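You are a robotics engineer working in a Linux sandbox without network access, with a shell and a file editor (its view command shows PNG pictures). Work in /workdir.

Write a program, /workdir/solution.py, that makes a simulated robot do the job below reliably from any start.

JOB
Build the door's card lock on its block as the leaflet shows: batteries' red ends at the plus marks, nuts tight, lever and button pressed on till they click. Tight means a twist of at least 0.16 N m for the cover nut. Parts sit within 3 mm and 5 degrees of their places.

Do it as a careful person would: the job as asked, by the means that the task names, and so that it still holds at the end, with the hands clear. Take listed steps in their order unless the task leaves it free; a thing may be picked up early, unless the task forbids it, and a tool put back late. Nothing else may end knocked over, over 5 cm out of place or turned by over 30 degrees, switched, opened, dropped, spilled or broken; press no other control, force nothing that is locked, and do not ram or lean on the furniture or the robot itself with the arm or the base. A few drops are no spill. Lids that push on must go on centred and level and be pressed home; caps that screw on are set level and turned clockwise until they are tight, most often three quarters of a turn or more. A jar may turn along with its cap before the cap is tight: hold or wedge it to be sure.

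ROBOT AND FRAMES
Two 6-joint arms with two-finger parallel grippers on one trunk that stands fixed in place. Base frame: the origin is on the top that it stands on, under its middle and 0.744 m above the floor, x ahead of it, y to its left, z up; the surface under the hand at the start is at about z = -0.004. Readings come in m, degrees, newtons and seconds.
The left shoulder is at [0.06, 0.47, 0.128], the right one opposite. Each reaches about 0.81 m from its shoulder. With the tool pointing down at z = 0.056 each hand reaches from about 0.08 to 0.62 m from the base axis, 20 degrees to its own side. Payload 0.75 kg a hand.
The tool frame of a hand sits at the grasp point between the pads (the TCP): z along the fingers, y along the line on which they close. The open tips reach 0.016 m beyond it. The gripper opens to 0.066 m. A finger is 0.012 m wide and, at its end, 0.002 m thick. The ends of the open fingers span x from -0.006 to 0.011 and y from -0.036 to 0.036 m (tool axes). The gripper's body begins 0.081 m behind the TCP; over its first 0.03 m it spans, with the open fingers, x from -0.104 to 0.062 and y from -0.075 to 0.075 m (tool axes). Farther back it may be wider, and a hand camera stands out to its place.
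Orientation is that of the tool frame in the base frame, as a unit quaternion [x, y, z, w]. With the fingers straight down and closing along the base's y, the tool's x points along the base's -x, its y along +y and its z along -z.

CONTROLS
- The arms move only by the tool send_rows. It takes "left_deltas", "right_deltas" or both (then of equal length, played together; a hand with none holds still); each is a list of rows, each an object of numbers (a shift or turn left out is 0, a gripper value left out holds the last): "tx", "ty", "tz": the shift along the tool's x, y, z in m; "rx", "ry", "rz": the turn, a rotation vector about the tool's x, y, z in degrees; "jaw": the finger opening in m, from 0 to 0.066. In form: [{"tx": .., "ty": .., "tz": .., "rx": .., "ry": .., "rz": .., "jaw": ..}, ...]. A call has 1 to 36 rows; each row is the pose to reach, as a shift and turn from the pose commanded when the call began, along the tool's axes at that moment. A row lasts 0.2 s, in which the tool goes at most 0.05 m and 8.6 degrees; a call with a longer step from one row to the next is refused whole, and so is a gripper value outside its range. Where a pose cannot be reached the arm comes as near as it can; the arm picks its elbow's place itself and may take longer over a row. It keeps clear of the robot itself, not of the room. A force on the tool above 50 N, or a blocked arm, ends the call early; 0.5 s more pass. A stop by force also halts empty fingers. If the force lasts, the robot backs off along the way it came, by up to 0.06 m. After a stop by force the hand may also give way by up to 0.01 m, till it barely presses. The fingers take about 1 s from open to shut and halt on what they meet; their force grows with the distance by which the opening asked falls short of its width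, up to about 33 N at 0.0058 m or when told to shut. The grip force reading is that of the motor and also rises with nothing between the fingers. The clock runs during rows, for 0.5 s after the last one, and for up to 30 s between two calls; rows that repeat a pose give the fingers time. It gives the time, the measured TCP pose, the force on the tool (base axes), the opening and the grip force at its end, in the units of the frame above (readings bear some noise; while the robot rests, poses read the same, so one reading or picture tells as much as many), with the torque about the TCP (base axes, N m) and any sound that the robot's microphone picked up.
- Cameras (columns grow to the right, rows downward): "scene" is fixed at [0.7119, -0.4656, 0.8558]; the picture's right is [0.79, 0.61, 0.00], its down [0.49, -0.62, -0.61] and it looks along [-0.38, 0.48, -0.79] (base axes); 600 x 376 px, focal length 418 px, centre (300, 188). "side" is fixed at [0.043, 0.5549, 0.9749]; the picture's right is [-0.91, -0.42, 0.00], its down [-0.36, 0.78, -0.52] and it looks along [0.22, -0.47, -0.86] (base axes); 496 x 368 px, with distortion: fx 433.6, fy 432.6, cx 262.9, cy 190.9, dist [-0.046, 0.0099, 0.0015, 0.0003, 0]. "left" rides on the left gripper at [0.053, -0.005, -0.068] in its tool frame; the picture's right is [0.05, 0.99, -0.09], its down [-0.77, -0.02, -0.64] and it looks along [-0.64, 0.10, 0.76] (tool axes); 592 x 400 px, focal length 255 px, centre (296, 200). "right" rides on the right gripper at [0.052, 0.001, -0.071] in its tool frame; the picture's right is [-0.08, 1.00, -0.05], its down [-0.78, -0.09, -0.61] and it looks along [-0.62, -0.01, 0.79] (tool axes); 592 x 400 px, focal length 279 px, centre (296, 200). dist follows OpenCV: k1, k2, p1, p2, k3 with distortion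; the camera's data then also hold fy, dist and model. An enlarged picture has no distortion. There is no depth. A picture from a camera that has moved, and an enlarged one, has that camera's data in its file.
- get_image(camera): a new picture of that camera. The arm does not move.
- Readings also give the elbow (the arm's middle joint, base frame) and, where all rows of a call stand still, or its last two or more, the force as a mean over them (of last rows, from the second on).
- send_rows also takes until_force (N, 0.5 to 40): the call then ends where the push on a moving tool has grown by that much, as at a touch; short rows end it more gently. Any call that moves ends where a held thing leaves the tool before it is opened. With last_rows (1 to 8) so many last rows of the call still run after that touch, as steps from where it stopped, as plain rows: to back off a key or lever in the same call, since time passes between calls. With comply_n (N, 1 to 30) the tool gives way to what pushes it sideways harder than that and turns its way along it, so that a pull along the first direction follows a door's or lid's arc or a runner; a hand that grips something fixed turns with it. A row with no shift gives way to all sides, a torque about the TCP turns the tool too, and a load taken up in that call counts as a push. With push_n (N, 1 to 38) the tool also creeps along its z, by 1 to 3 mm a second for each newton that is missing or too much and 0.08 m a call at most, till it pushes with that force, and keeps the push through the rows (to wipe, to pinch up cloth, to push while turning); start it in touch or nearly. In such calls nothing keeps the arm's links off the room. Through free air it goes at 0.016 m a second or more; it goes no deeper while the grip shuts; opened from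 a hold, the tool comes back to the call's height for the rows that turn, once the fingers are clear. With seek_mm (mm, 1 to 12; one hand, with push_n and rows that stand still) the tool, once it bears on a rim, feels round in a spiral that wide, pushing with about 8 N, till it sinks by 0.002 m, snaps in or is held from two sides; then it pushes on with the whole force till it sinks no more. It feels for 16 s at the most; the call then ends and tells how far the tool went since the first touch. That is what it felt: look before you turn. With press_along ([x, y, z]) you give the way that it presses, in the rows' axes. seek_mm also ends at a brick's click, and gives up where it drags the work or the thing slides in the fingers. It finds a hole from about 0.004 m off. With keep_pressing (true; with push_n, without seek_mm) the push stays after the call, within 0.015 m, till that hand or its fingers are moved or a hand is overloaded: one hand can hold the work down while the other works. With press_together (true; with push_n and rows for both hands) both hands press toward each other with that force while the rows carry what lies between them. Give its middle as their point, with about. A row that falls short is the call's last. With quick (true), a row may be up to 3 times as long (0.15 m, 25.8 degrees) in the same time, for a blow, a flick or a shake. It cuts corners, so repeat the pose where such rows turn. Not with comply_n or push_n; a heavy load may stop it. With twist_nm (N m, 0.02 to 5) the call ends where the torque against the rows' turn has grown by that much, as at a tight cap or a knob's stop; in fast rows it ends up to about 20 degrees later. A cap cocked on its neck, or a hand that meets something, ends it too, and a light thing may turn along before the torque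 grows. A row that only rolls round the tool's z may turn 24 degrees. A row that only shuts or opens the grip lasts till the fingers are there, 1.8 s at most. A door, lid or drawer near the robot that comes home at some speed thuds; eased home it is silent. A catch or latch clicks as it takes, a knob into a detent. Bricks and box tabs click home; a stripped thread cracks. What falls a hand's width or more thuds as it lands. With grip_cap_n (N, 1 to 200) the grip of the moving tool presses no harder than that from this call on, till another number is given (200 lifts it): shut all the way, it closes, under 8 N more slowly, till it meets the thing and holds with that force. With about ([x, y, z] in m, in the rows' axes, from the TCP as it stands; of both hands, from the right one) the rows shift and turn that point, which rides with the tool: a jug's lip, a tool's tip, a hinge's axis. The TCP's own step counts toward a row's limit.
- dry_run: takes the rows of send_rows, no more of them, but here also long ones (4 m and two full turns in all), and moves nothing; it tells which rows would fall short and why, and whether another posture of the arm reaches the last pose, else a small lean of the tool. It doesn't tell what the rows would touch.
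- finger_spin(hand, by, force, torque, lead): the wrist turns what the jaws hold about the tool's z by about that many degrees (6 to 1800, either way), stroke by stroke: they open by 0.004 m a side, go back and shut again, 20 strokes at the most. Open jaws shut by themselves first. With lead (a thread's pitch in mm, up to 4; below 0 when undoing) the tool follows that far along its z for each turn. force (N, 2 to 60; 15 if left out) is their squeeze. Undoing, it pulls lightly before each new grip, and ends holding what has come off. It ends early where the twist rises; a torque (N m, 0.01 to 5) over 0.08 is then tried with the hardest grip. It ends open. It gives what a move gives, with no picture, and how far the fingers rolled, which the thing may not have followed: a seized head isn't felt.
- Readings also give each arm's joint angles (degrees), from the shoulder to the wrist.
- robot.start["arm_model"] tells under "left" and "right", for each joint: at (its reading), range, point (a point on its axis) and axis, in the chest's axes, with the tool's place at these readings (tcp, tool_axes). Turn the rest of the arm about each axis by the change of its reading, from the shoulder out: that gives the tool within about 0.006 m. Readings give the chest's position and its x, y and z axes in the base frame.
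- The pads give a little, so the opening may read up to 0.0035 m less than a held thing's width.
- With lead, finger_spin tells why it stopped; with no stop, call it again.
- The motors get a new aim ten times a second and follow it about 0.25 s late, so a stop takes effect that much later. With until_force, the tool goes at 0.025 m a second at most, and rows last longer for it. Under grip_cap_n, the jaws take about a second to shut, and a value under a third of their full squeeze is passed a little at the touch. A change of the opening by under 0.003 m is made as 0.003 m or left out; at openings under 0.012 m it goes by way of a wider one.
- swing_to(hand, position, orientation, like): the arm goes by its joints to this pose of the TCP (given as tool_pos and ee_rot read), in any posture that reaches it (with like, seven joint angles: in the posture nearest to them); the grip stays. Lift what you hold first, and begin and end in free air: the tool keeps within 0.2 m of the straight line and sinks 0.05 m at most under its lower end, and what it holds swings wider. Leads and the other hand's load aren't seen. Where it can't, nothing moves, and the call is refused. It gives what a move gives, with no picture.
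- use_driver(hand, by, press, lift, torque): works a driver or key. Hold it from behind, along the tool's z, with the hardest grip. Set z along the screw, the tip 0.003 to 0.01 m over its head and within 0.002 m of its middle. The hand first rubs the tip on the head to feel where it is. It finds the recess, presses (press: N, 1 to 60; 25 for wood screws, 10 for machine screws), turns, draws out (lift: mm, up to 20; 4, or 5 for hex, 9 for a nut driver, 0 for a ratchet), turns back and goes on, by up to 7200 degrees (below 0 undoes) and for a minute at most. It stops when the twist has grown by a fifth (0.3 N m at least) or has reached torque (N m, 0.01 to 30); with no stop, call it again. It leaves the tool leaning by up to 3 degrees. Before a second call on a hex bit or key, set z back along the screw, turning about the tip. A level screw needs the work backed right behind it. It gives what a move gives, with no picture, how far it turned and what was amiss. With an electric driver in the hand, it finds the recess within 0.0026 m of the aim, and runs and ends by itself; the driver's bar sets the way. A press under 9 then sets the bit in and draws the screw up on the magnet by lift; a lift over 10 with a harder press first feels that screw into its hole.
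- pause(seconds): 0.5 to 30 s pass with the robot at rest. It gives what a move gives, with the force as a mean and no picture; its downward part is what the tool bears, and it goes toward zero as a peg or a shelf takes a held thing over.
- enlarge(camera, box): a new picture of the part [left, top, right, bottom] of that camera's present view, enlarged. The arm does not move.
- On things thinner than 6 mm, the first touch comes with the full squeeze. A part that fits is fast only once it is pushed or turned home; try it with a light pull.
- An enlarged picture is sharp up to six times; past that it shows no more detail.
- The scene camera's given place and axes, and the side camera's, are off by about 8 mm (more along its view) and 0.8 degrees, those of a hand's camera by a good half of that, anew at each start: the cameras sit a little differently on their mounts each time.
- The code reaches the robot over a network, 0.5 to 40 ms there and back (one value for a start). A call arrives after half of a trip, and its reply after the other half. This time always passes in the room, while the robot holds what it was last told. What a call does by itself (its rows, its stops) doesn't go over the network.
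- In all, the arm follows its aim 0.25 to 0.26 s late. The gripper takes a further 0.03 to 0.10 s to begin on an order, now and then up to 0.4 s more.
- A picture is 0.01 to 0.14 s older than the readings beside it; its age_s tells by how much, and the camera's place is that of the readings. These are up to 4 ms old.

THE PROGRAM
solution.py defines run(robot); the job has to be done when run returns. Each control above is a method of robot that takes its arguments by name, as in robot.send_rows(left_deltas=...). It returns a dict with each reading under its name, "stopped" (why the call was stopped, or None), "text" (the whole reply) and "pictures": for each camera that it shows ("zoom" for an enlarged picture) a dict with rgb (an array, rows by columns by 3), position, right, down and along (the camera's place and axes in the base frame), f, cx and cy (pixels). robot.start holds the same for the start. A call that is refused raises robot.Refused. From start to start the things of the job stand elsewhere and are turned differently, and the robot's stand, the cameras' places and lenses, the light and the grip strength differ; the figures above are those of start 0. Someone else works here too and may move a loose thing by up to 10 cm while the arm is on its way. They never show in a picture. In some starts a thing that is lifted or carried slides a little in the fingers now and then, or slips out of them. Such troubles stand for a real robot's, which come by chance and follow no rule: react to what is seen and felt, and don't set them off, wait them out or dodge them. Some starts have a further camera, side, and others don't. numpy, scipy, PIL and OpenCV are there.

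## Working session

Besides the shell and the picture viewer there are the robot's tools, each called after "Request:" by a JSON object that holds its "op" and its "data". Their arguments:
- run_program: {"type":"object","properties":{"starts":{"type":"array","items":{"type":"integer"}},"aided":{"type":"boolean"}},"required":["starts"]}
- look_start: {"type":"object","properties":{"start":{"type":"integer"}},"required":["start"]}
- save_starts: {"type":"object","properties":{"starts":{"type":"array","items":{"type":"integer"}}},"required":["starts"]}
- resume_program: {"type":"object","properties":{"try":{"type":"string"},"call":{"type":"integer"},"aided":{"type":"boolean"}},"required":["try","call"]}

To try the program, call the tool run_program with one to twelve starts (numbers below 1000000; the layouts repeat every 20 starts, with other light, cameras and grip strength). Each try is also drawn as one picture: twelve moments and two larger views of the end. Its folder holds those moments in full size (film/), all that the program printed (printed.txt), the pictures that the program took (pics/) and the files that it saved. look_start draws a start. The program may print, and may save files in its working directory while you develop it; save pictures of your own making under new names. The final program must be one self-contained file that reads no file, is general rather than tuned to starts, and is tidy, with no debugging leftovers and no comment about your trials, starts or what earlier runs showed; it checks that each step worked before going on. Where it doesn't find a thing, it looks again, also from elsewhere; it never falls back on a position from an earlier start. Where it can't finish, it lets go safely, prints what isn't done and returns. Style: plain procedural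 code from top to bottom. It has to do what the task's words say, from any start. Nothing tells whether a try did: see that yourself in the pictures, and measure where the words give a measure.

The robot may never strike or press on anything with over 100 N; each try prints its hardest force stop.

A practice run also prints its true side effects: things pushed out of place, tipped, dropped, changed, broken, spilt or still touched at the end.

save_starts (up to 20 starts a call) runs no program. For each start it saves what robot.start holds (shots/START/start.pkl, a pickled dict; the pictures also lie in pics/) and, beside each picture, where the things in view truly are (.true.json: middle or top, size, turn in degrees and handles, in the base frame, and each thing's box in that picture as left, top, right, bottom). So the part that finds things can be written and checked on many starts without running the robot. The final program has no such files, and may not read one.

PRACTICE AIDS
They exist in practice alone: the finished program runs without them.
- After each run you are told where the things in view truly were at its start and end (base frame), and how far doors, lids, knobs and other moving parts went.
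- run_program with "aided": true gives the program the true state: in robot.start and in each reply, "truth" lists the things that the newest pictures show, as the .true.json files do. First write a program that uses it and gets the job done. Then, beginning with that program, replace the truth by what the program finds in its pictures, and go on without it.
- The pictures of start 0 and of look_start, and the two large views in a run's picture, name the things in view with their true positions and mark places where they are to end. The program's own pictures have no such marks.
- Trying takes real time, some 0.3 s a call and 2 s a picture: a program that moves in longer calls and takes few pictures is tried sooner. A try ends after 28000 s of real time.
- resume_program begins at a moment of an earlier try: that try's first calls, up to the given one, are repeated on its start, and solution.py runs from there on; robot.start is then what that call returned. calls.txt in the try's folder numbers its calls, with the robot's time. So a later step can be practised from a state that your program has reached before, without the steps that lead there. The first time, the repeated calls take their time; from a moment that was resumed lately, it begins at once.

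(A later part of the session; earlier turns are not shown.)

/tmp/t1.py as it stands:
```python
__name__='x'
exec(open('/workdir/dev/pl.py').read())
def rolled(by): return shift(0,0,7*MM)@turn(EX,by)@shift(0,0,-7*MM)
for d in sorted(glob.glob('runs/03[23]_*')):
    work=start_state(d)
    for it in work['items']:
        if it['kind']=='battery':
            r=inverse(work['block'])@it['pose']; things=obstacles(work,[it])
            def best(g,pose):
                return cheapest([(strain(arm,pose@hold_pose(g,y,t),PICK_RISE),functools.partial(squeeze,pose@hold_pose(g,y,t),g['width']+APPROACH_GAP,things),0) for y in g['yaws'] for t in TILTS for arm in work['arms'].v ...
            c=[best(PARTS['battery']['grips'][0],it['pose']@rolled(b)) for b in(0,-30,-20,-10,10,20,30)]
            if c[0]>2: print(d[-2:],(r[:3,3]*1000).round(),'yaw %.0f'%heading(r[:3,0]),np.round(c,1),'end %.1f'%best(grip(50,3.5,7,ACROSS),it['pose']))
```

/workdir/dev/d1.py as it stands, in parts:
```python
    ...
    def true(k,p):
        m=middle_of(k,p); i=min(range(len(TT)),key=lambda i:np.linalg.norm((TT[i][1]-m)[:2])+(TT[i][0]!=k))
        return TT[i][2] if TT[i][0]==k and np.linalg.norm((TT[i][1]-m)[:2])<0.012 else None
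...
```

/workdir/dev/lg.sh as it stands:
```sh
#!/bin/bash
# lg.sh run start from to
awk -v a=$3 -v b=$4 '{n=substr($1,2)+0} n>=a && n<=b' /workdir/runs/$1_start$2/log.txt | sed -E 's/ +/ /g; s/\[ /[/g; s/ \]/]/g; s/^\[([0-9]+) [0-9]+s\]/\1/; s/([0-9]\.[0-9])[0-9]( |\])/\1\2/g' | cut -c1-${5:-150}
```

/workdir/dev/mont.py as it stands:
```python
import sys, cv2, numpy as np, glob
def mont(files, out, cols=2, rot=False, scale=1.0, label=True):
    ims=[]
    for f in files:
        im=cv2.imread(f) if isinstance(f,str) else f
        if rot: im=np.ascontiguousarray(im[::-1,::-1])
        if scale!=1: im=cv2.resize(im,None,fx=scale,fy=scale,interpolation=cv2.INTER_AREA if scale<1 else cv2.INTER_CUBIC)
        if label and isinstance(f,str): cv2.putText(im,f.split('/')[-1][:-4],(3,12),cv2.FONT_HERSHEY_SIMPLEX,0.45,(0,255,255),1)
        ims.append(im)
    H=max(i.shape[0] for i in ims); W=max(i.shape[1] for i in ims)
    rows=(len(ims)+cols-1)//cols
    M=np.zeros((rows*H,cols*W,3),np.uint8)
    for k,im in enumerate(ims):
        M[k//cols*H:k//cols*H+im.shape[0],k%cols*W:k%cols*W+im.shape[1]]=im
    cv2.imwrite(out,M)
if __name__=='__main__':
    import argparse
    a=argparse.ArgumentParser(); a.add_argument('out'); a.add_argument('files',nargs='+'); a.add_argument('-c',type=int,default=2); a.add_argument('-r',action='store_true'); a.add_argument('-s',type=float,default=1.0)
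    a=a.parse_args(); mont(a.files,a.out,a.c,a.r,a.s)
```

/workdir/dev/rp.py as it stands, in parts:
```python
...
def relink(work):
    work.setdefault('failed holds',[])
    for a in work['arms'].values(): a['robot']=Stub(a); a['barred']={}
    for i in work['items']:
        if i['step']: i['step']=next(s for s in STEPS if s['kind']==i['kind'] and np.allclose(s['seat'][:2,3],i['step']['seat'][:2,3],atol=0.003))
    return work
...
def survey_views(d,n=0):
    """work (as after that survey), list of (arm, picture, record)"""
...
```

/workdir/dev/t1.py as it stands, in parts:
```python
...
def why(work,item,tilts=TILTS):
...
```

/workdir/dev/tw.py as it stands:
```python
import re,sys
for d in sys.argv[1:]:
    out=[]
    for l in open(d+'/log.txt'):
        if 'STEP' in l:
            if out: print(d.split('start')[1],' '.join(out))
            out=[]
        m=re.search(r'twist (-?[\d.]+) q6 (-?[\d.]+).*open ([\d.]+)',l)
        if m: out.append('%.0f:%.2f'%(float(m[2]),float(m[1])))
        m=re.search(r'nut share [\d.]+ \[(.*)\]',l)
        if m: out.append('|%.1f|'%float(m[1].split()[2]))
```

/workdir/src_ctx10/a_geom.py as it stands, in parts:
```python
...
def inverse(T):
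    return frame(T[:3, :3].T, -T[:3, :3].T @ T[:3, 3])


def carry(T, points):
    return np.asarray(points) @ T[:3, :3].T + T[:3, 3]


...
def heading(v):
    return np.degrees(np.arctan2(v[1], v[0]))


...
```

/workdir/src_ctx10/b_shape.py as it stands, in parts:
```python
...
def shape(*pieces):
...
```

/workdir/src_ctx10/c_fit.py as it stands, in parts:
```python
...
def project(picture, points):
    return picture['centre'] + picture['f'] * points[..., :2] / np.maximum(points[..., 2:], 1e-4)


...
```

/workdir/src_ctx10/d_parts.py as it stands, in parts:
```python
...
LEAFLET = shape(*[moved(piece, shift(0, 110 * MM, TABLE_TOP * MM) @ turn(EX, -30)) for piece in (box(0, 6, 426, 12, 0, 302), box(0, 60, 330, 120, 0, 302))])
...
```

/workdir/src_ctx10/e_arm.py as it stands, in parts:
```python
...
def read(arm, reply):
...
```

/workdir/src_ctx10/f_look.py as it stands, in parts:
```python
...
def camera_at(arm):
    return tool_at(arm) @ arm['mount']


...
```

```bash
cd /workdir && cat dev/rp.py; ls runs/041_start116/state_*_9.pkl; sed -i 's/barred(arm,T) else/barred(arm,T,grip["width"]+APPROACH_GAP) else/' dev/t1.py; cat > dev/t2.py <<'E'
exec(open('/workdir/dev/t1.py').read().split("if __name__=='__main__':\n  for d")[0])
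f=sorted(glob.glob('runs/041_start116/state_*_9.pkl'))[-1]
work=relink(pickle.load(open(f,'rb')))
item=[i for i in work['items'] if i['kind']=='battery' and not i['step']][0]
print(item['pose'][:3,3], (inverse(work['board'])@item['pose'])[:3,3]*1000, heading((inverse(work['board'])@item['pose'])[:3,0]))
why(work,item)
E
python3 dev/t2.py; ls runs/041_start116/o07*
```

```text
exec(open('/workdir/dev/base.py').read())
from PIL import Image
def snaps(d):
    out={}
    with open(d+'/snaps.pkl','rb') as f:
        while True:
            try: s=pickle.load(f); out[s['call']]=s
            except EOFError: return out
class Stub:
    def __init__(s,arm): s.arm=arm; s.n=0
    def dry_run(s,**k):
        rows=list(k.values())[0]; r=rows[-1]; s.n+=1
        T=shift(-s.arm['shoulder']*(1,1,0))@forward(s.arm,s.arm['command'])@frame(Rotation.from_rotvec([r['rx'],r['ry'],r['rz']],degrees=True).as_matrix(),(r['tx'],r['ty'],r['tz']))
        a=np.array([[21,55,-56,145],[-8,45,-67,162],[156,-30,-99,46],[-176,-59,-95,66],[2,34,-13,153.]]); a[[0,1,4],1]-=(66-s.arm['opening']*1000)*np.array([.3,.4,.5]); W=carry(T,np.vstack([a[:,:3],a[:,:3]*(1,-1,1)])/1000)*1000
        return {'text':'row %d (x)'%len(rows) if (np.hypot(W[:,0],W[:,1])+.318*W[:,2]-np.tile(a[:,3],2)).min()<5 else 'ok'}
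def set_jaw(arm,o,*a): arm['opening']=arm['jaw']=min(o,OPEN); arm['robot'].j=getattr(arm['robot'],'j',0)+1
def relink(work):
    work.setdefault('failed holds',[])
    for a in work['arms'].values(): a['robot']=Stub(a); a['barred']={}
    for i in work['items']:
        if i['step']: i['step']=next(s for s in STEPS if s['kind']==i['kind'] and np.allclose(s['seat'][:2,3],i['step']['seat'][:2,3],atol=0.003))
    return work
def load_snap(d,call,S=None):
    """work, arm, picture; snap() is replaced so that it gives that picture"""
    import copy
    s=copy.deepcopy((S or snaps(d))[call]); files=sorted(glob.glob(d+'/pics/*.png'),key=lambda f:int(f.split('/')[-1].split('_')[0]))
    files=[f for f in files if not f.split('/')[-1].startswith('000_')]
    pic=prepare(dict(rgb=np.array(Image.open(files[s['npic']-1]).convert('RGB')),f=s['f'],cx=s['centre'][0]+.5,cy=s['centre'][1]+.5))
    globals()['snap']=lambda *a,**k: pic
    return relink(s['work']),s['work']['arms'][s['arm']],pic
def mmdeg(g): return np.r_[g[:3]*1000,np.degrees(g[3:])]
def collect(dirs,kind,tags='mhc'):
    """[pictures, pose (camera frame, after the program's own fit), screens, info]"""
    out=[]
    for d in dirs:
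        S=snaps(d); calls=sorted(S)
        for f in sorted(glob.glob(d+f'/o*_[{tags}]_{kind}.jpg')):
            n=f.split('/')[-1]; call,tag=int(n[1:5]),n[6]
            if call not in S or call==calls[-1]: continue
            work,arm,pic=load_snap(d,call,S); eye=inverse(camera_at(arm))
            if tag=='h':
                try: measure_held(arm,pic)
                except Trouble: continue
                out.append([[pic],inverse(arm['mount'])@arm['held']['pose'],[finger_screen(arm)],dict(name=d[-7:]+n,arm=arm,tag=tag)])
            else:
                c=[i for i in work['items'] if i['kind']==kind and i['pose'] is not None]
                if not c: continue
                item=min(c,key=lambda i:np.linalg.norm(i['pose'][:3,3]-tool_at(arm)[:3,3]))
                if measure(work,arm,item): out.append([[pic],eye@item['pose'],screens_for(work,arm,item['pose'][:3,3],[item]),dict(name=d[-7:]+n,arm=arm,tag=tag,work=work)])
    return out
def survey_views(d,n=0):
    """work (as after that survey), list of (arm, picture, record)"""
    f=sorted(glob.glob(d+'/views_*.pkl'),key=lambda f:int(f.split('_')[-1][:-4]))[n]; call=int(f.split('_')[-1][:-4])
    st=min(glob.glob(d+'/state_*.pkl'),key=lambda f:abs(int(f.split('_')[-2])-call)); work=relink(pickle.load(open(st,'rb'))); out=[]
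    for v in pickle.load(open(f,'rb')):
        arm=dict(work['arms'][v['arm']],q=v['q'],trim=np.eye(4),opening=OPEN)
        out.append((arm,prepare(dict(rgb=cv2.imread(d+'/'+v['file'])[...,::-1],f=v['f'],cx=v['centre'][0]+.5,cy=v['centre'][1]+.5)),v))
    return work,out
runs/041_start116/state_435_9.pkl
runs/041_start116/state_682_9.pkl
runs/041_start116/state_696_9.pkl
runs/041_start116/state_710_9.pkl
runs/041_start116/state_724_9.pkl
[ 0.55 -0.25 -0.01] [233.24 166.12 -57.89] 50.85476239765776
 w14 yaw 0 r leaf-18 leaf-19 leaf-22 leaf-22 leaf-21 leaf-17 leaf-12 leaf-12 leaf-10 leaf-9 - - - - -
 w14 yaw 180 r - - - - leaf-10 leaf-12 leaf-13 leaf-12 leaf-13 leaf-19 leaf-22 leaf-22 bloc-24 bloc-23 bloc-23
 w50 yaw 90 r boar-10 leaf-5 leaf-6 leaf-6 leaf-12 leaf-16 leaf-25 leaf-39 leaf-51 - - - - - -
 w50 yaw 270 r - - - - - - leaf-18 leaf-7 leaf-15 leaf-12 leaf-6 leaf-6 leaf-5 tabl-12 tabl-20
 w14 yaw 0 r bloc-13 bloc-10 leaf-11 leaf-15 leaf-19 leaf-19 leaf-18 leaf-11 leaf-13 leaf-10 leaf-10 - - - -
 w14 yaw 180 r - - - - leaf-12 leaf-11 leaf-12 leaf-15 leaf-19 leaf-19 leaf-19 bloc-21 bloc-22 hold-23 bloc-25
 w14 yaw 0 r leaf-29 leaf-27 leaf-23 leaf-20 leaf-16 leaf-12 leaf-13 leaf-13 leaf-12 leaf-5 - - - - -
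 w14 yaw 180 r - - - - - leaf-8 leaf-11 leaf-11 leaf-12 leaf-12 leaf-17 leaf-22 leaf-25 leaf-28 leaf-31
runs/041_start116/o0702_m_battery.jpg
runs/041_start116/o0705_m_battery.jpg
runs/041_start116/o0708_m_battery.jpg
runs/041_start116/o0713_m_battery.jpg
runs/041_start116/o0716_m_battery.jpg
runs/041_start116/o0719_m_battery.jpg
runs/041_start116/o0722_m_battery.jpg
runs/041_start116/o0727_m_battery.jpg
runs/041_start116/o0730_m_battery.jpg
runs/041_start116/o0733_m_battery.jpg
runs/041_start116/o0736_m_battery.jpg
```

```bash
cd /workdir && ls runs/041_start116/ | grep -v '^o0\|^state\|^v0' ; ls runs/041_start116/film | head -20; rm -f v/a.png; python3 dev/mont.py v/a.png runs/041_start116/pics/000_scene.png $(ls runs/041_start116/film/* | tail -3) -c 2 -s 1.0
```

```text
calls.txt
film
film.png
log.txt
pics
printed.txt
snaps.pkl
solution.py
views_65.pkl
00_0s.png
01_50s.png
02_82s.png
03_149s.png
04_196s.png
05_276s.png
06_348s.png
07_495s.png
08_622s.png
09_901s.png
10_1068s.png
11_1188s.png
```

View /workdir/v/a.png

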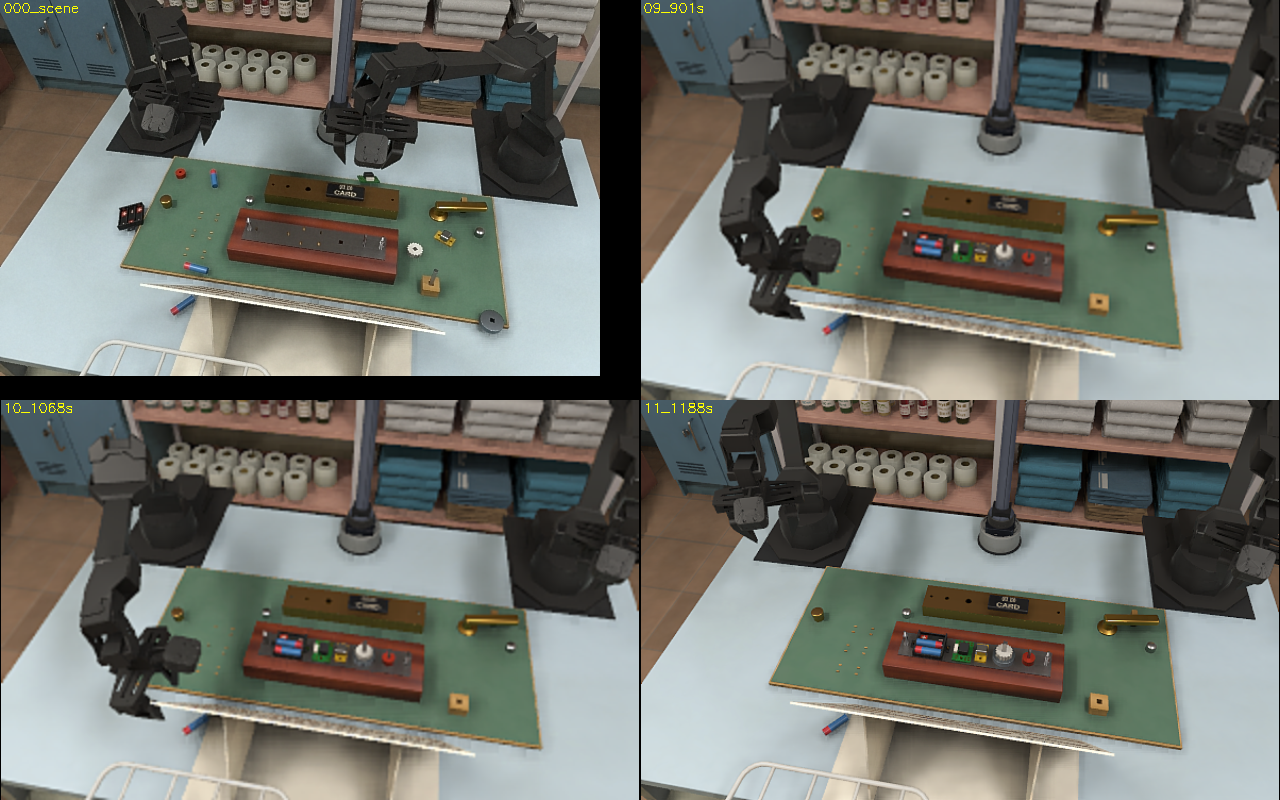

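```bash
cd /workdir && cat > dev/t3.py <<'E'
exec(open('/workdir/dev/rp.py').read())
work,V=survey_views('runs/041_start116')
out=[]
for arm,pic,v in V:
    eye=inverse(camera_at(arm)); P=carry(eye@work['board'],np.array([[0.213,0.11,-0.057],[0.233,0.166,-0.05]])); u=project(pic,P)
    if (P[:,2]>0).all() and (u>0).all() and (u<pic['rgb'].shape[1::-1]).all():
        im=pic['rgb'][...,::-1].copy()
        for body in (LEAFLET,):
            P=carry(eye@work['board'],body['edges'][:,:3]); P=P[P[:,2]>0.02]
            for a in project(pic,P):
                if np.abs(a).max()<5000: cv2.circle(im,(int(a[0]),int(a[1])),0,(255,0,255),-1)
        n='v/l%d.png'%len(out); cv2.imwrite(n,im[::-1,::-1]); out.append(n)
print(out)
E
python3 dev/t3.py; rm -f v/a.png; python3 dev/mont.py v/a.png v/l[0-3].png runs/041_start116/o070[25]_m_battery.jpg -c 2 -s 1.0; python3 - <<'E'
import json,glob
for f in glob.glob('/workdir/shots/16/pics/*scene*.true.json'):
    for t in json.load(open(f)):
        print(str(t)[:260]) if any(k in str(t) for k in('leaf','stand','batter','easel')) else None
E
```

```text
['v/l0.png']
```

View /workdir/v/a.png

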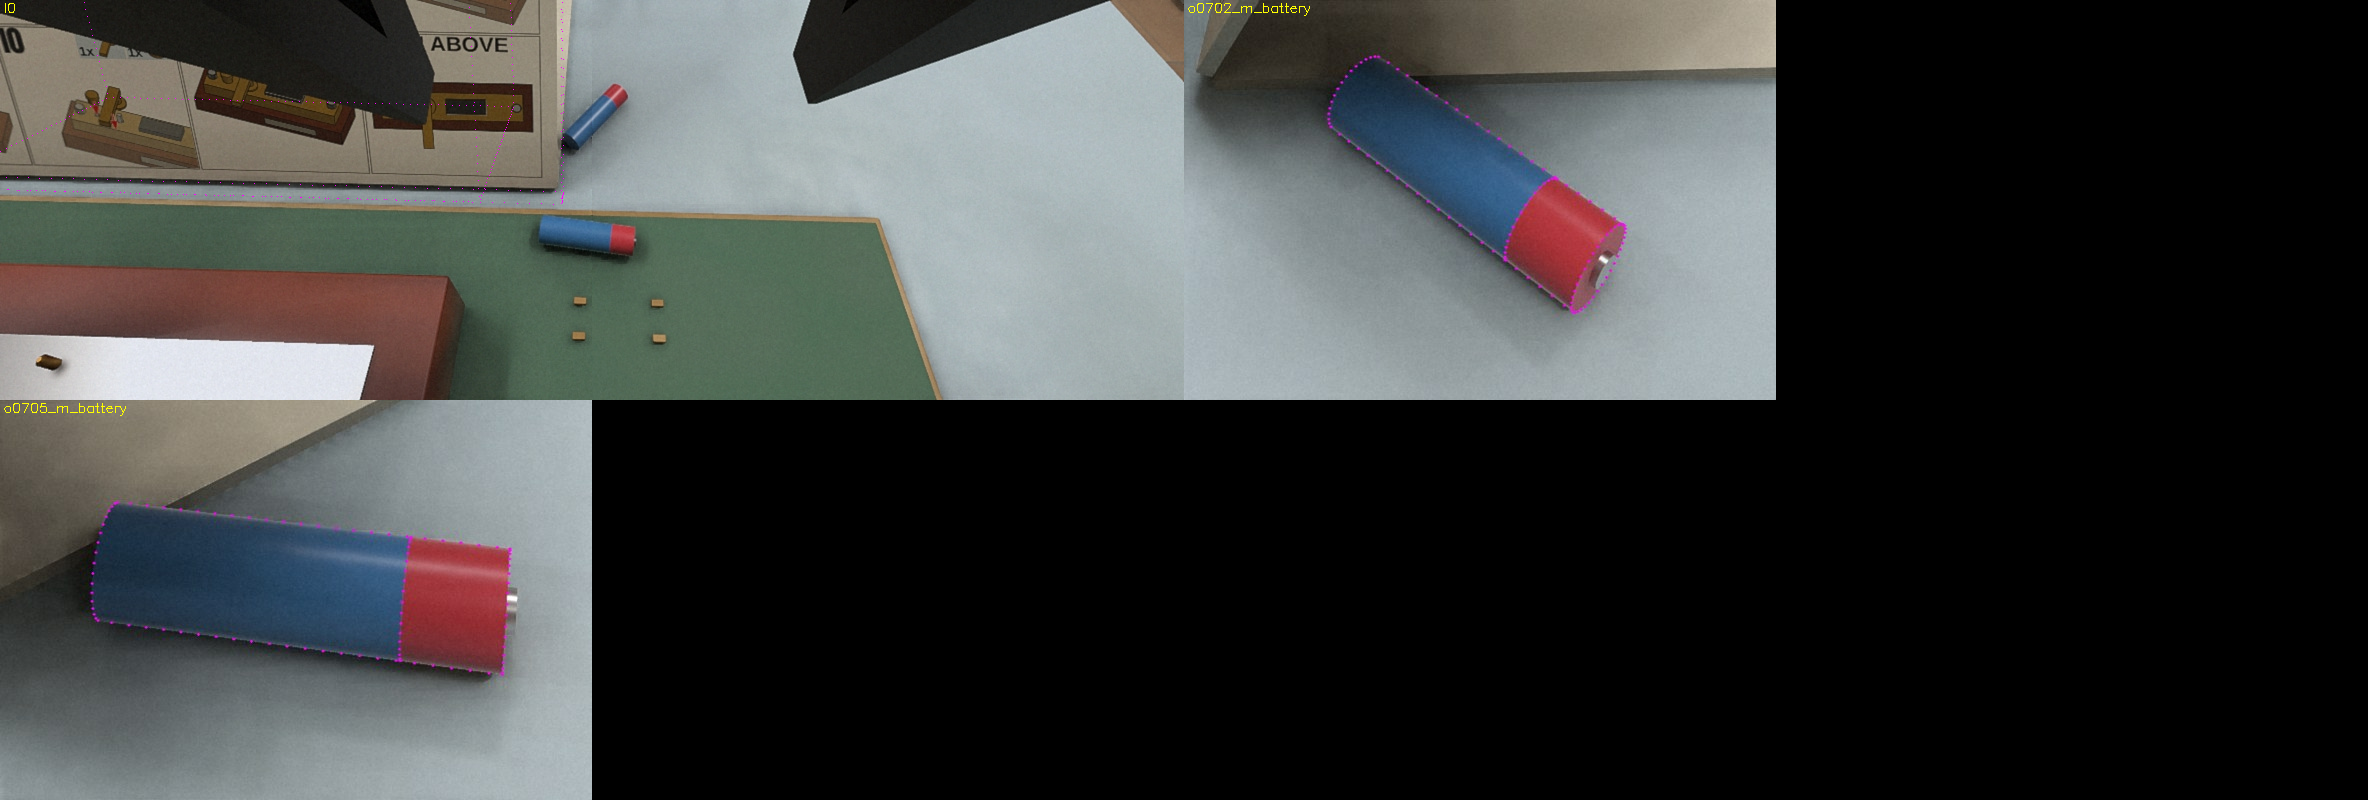

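```bash
cd /workdir && grep -l "has not caught" runs/*/log.txt; grep -h -B8 "has not caught" runs/0[0-3]*/log.txt | cut -c1-170 | tail -30; python3 dev/tw.py runs/041_* | cut -c1-220
```

```text
runs/041_start107/log.txt
100 |33.3| |32.7| |31.9| |31.3| |30.4| |29.6| 87:0.28
100 |32.9| |32.1| |31.5| |31.0| |30.3| -48:0.05 -160:0.04 |29.2| -68:0.07 |28.6| 76:0.14 71:0.19 68:0.22
101 |32.1| |31.9| |30.8| |30.1| |29.4| |28.9| 87:0.14 92:0.20 96:0.20 98:0.21 101:0.25
101 |33.7| |33.0| |32.3| |31.3| |30.7| 78:0.07 |30.1| |29.3| 75:0.21 72:0.28
105 |33.5| |32.9| |32.3| |31.2| |30.9| |30.2| 86:0.12 93:0.23 96:0.23 99:0.30
105 |33.5| |32.8| |31.9| |31.3| |30.4| |30.0| |28.9| 57:0.09 50:0.19 47:0.30
106 |33.2| |32.3| |31.7| |31.0| |30.3| |29.6| |28.8| -129:0.06 -93:0.13 -87:0.26
106 |33.7| |33.1| |32.3| |31.5| |30.8| |30.0| |29.3| 93:0.15 87:0.20 84:0.25
109 |33.2| |32.6| |32.0| |31.5| |30.4| |29.5| 102:0.18 106:0.20 109:0.14 125:0.07 |29.2| -162:0.18 -158:0.14 |28.9| -162:0.15 -156:0.12 |28.8| -160:0.14 -154:0.12 -138:0.11 |28.8| -159:0.13 -152:0.10 |28.3| -159:0.17 -15
109 161:0.12 |28.1| -130:0.28
109 |33.8| |33.1| |32.5| |31.7| |30.9| |30.1| -146:0.06 |29.5| 138:0.18 135:0.23 132:0.27
88 |33.4| |32.8| |32.4| |31.6| |30.6| |29.8| |29.2| -75:0.12 -67:0.15 -62:0.18 -58:0.24 -55:0.25
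88 |33.7| |33.1| |32.6| |31.6| |30.7| |30.2| |29.3| 93:0.12 87:0.16 84:0.22
90 |32.3| |31.6| |30.9| |30.2| |29.6| |28.9| 87:0.11 95:0.19 98:0.18 101:0.24
90 -161:0.06 |33.4| |32.8| |32.0| |31.5| |30.8| |29.9| |29.2| 57:0.19 54:0.20 51:0.21 48:0.26
91 |33.2| |32.4| |31.9| |31.2| |30.3| 13:0.06 |29.5| 94:0.32
91 |33.5| |32.8| |32.1| |31.5| |30.7| |30.1| |29.1| 91:0.10 83:0.13 62:0.25
97 |33.3| |32.5| |32.1| |31.2| |30.5| |29.7| |28.9| -93:0.12 -86:0.19 -82:0.19 -79:0.22 -76:0.22 -74:0.28
97 |33.2| |32.9| |32.2| |31.5| |30.4| |29.9| |29.1| 58:0.28
98 |34.3| |33.5| |32.9| |32.1| |31.2| |30.5| |29.8| -91:0.07 -62:0.18 -58:0.21 -55:0.26
98 |32.2| |31.5| |30.7| |30.0| |29.1| |28.6| |27.8| 147:0.12 140:0.17 135:0.19 132:0.22 129:0.19 126:0.23 123:0.25
```

```bash
cd /workdir && dev/lg.sh 041 109 570 850 170 | grep -v "glide\|relax\|jaw 38" | cut -c1-170 | head -120
```

```text
572 feel err [0.1 0.4 1.7 0.1 -0.1 -0.0] F [13.3 12.8 2.3] z 105.4
573 jaw 0.0 -> 17.6 tips 37.9 F [12.5 12.2 1.1]
576 PRESS -5 err [-0.6 0.3 0.9 -0. 0. -0.1] F [-5.7 -5.4 -16.9]
577 stroke end q6 161 nut in tool [3.4 0.4 19.1] open 17.6 F [-4.8 -4.5 -7.3] [0.0 0.0]
582 nut share 0.7 [135.7 -0.8 33.2]
583 jaw 0.0 -> 17.6 tips 36.2 F [4.7 5.1 0.2]
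585 stroke end q6 161 nut in tool [2.6 0.1 18.9] open 17.6 F [10.6 10.6 1.1] [0.0 0.0]
590 nut share 0.7 [135.7 -0.8 32.5]
591 jaw 0.0 -> 18.5 tips 36.4 F [-3.6 -4.5 -0.1]
593 stroke end q6 160 nut in tool [3.7 -0.1 19.0] open 17.6 F [11.6 11.5 0.1] [-0.0 0.0]
598 nut share 0.7 [135.6 -1.1 31.9]
599 jaw 0.0 -> 18.7 tips 37.7 F [3. 1.1 -0.8]
602 stroke end q6 161 nut in tool [1.7 -0.1 21.7] open 18.1 F [1.9 1.9 -0.2] [0.0 0.0 0.0]
610 nut share 0.7 [135.5 -0.6 31.4]
611 jaw 0.0 -> 18.7 tips 37.2 F [5.6 5.4 0.]
614 stroke end q6 161 nut in tool [1.8 0.2 21.7] open 18.5 F [5.2 5.2 -0.2] [0.0 0.0 -0.0]
620 nut share 0.7 [135.6 -0.7 30.3]
621 jaw 0.0 -> 18.9 tips 33.9 F [2.1 1.7 -0.8]
628 stroke end q6 161 nut in tool [2.7 0.3 19.1] open 18.7 F [-4.8 -4.7 -9.4] [0.0 -0.0 0.0 0.0 0.0 0.0 -0.]
633 nut share 0.7 [135.7 -2.1 29.5]
634 jaw 0.0 -> 18.9 tips 35.1 F [-6.9 -6.6 -0.1]
651 twist 0.182 q6 102.1 [429.5 -67.2 102.2] open 18.9 F [5. 5.7 -2.5]
655 twist 0.202 q6 105.7 [429.1 -67.1 102.2] open 18.9 F [9. 9.7 -0.2]
659 twist 0.137 q6 109.0 [428.7 -67.3 102.4] open 18.9 F [-2.1 -3.6 -11.7]
664 twist 0.070 q6 124.8 [427.8 -67.3 102.8] open 18.5 F [10.7 11.8 0.]
664 stroke end q6 125 nut in tool [3.1 0.2 22.3] open 18.5 F [10.7 11.8 0.] [0.0 0.0 0.0 0. 0.0 0.0 0.0 0.0 0.0 0.0 0.0 0.0 0.0 0.2 0.1 0.0 0.0]
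669 nut share 0.7 [135.9 -2.1 29.2]
670 jaw 0.0 -> 18.9 tips 35.1 F [4.3 1.9 -0.5]
674 twist 0.176 q6 -162.2 [424.2 -65.9 102.6] open 18.9 F [-2.1 -2.9 0.4]
678 twist 0.140 q6 -157.9 [423.8 -65.6 102.6] open 18.9 F [0.1 -0.3 0.2]
680 stroke end q6 -140 nut in tool [4.0 -0. 21.9] open 18.3 F [-1.6 -1.5 0.] [0.1 0.0 0.0]
686 nut share 0.7 [135.8 -2.2 28.9]
687 jaw 0.0 -> 18.9 tips 33.5 F [5. 5.4 1.6]
691 twist 0.152 q6 -161.7 [424.3 -66.0 101.2] open 18.9 F [-9.1 -11.7 -3.8]
695 twist 0.123 q6 -155.8 [424.5 -65.5 101.2] open 18.9 F [13. 13.4 2.]
697 stroke end q6 -139 nut in tool [3.5 -0.1 21.4] open 18.3 F [-9.8 -10.7 0.5] [0.1 0.0 0.0]
702 nut share 0.7 [135.9 -3.9 28.8]
703 jaw 0.0 -> 18.9 tips 33.7 F [-4.1 -4.7 -0.1]
707 twist 0.145 q6 -160.1 [423.1 -66.1 101.1] open 18.9 F [9.9 10.5 5.9]
711 twist 0.115 q6 -153.7 [422.9 -65.7 101.3] open 18.9 F [3.5 3.6 0.3]
716 twist 0.106 q6 -137.5 [421.1 -64.7 101.2] open 18.3 F [-10.2 -12.1 1.3]
716 stroke end q6 -138 nut in tool [4.7 -0.1 20.8] open 18.3 F [-10.2 -12.1 1.3] [0.1 0.1 0.0 0.0]
724 nut share 0.7 [135.7 -3.0 28.7]
725 jaw 0.0 -> 18.7 tips 31.0 F [10.2 10.9 4.2]
729 twist 0.132 q6 -159.2 [423.2 -65.7 98.5] open 18.9 F [-8.5 -9.7 -2.9]
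733 twist 0.099 q6 -151.9 [423.0 -65.4 98.5] open 18.7 F [-2.4 -3.4 0.3]
734 stroke end q6 -137 nut in tool [3.2 -0.3 18.1] open 17.6 F [-3. -3.7 0.9] [0.1 0.0 0.0]
740 nut share 0.6 [135.8 -3.2 28.3]
741 jaw 0.0 -> 18.7 tips 30.8 F [4.9 5.6 0.9]
745 twist 0.173 q6 -159.0 [422.5 -66.1 98.3] open 18.9 F [0.4 -0.6 2.4]
749 twist 0.108 q6 -153.6 [422.1 -65.8 98.3] open 18.9 F [-1.6 -1.6 2.]
751 stroke end q6 -136 nut in tool [5.5 -0.3 18.4] open 17.6 F [-6.8 -8. -0.6] [0.2 0.1 -0. 0.0]
756 nut share 0.6 [135.9 -3.4 28.3]
757 jaw 0.0 -> 18.7 tips 30.7 F [7.3 9. 4.1]
761 twist 0.157 q6 -161.2 [423.2 -65.9 98.1] open 18.9 F [4.2 4.2 6.9]
765 twist 0.123 q6 -155.3 [422.8 -65.7 98.1] open 18.9 F [3. 2.8 -4.4]
767 stroke end q6 -138 nut in tool [3.8 -0.4 18.] open 17.8 F [-9.4 -11.2 -0.4] [0.2 0.0 -0.0]
775 nut share 0.6 [135.6 -3.2 28.7]
776 jaw 0.0 -> 18.7 tips 30.8 F [8.9 10. 2.7]
780 twist 0.220 q6 -160.2 [424.5 -65.0 98.5] open 18.9 F [-6.4 -6.3 -6.3]
784 twist 0.151 q6 -157.3 [424.5 -65.0 98.6] open 18.9 F [-5.1 -6.6 -4.6]
786 stroke end q6 -137 nut in tool [1.3 -0.6 18.6] open 17.6 F [5.3 5.3 -4.6] [0.2 0.0 -0.0]
792 nut share 0.7 [135.8 -3.6 28.9]
793 jaw 0.0 -> 18.7 tips 33.9 F [9.2 10.6 4.]
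797 twist 0.198 q6 -162.5 [423.4 -65.7 101.5] open 18.9 F [5.3 4.8 -0.6]
801 twist 0.143 q6 -159.3 [423.7 -65.4 101.5] open 18.9 F [-2.5 -1.7 1.]
805 twist 0.123 q6 -152.5 [423.5 -65.2 101.5] open 18.9 F [-3.1 -4.4 0.5]
807 stroke end q6 -140 nut in tool [1.2 -0.3 21.1] open 18.5 F [-9.6 -9.8 0.3] [0.1 0.1 0.0 0.0]
814 nut share 0.6 [136.0 -3.6 29.0]
814 TROUBLE the nut won't get tight ['do_step', 'tighten']
816 feel err [-0.5 0.0 -3. 0.0 -0.0 0.0] F [-10.5 -11.1 -5.7] z 143.3
816 STEP 11 nut cpu 99
816 plan nut right w 20.0 tilt 0 direct q [48. 40. 53. -1. 87. 147.] cpu 0.5
817 jaw 33.0 -> 33.4 tips 78.6 F [-10.1 -11.7 -4.4]
819 travel right err [1.8 0.3 -1.4 0.1 0.0 0.0] q [48. 42. 42. -1. 97. 147.] took 14
820 measure nut True share 0.6 moved [0.5 0.2 -0.6 0.9 0.3 0.] tilt 1.0 rest 74.3
822 measure nut True share 0.7 moved [-0.2 -0.1 -0.2 -0.0 -0.1 -0.] tilt 0.9 rest 74.1
825 jaw 0.0 -> 18.5 tips 30.9 F [-5.1 -4.5 -0.1]
826 jaw 0.0 -> 18.5 tips 30.9 F [-5.7 -5. 0.9]
830 twist 0.117 q6 160.7 [425.3 -67.0 97.8] open 18.9 F [11. 12.3 6.5]
831 PRESS -5 err [-0. 0.1 -0. -0. 0. 0.] F [3.2 2.1 -6.8]
832 stroke end q6 161 nut in tool [2.9 0.0 18.8] open 18.9 F [-5. -6.2 -4.7] [0.1]
839 nut share 0.6 [136.6 -3.4 28.0]
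840 jaw 0.0 -> 18.7 tips 31.2 F [3.3 3.3 -0.6]
845 twist 0.282 q6 -129.7 [422.2 -64.6 98.9] open 17.8 F [-9.1 -11.6 0.1]
846 jaw 66.0 -> 65.9 tips 31.3 F [-2.5 -3.9 -1.2]
847 feel err [-0.5 0.4 0.0 0.2 0.0 -1.5] F [-11.6 -12.5 -4.4] z 138.9
848 lock share 0.36/0.4 trim [2.7 0.6 0.5 -0.0 0.0 1.2]
848 SEATED nut share 0.35/0.6 score 0.5 off [-0.2 -0.0 0.1 0.4 0.0 0.] False
848 STEP 12 nut cpu 102
849 jaw 30.0 -> 29.6 tips 136.5 F [5.8 -1.5 3.]
850 plan nut left w 20.0 tilt 0 direct q [3. -3. 136. 3. 46. 109.] cpu 0.0
```

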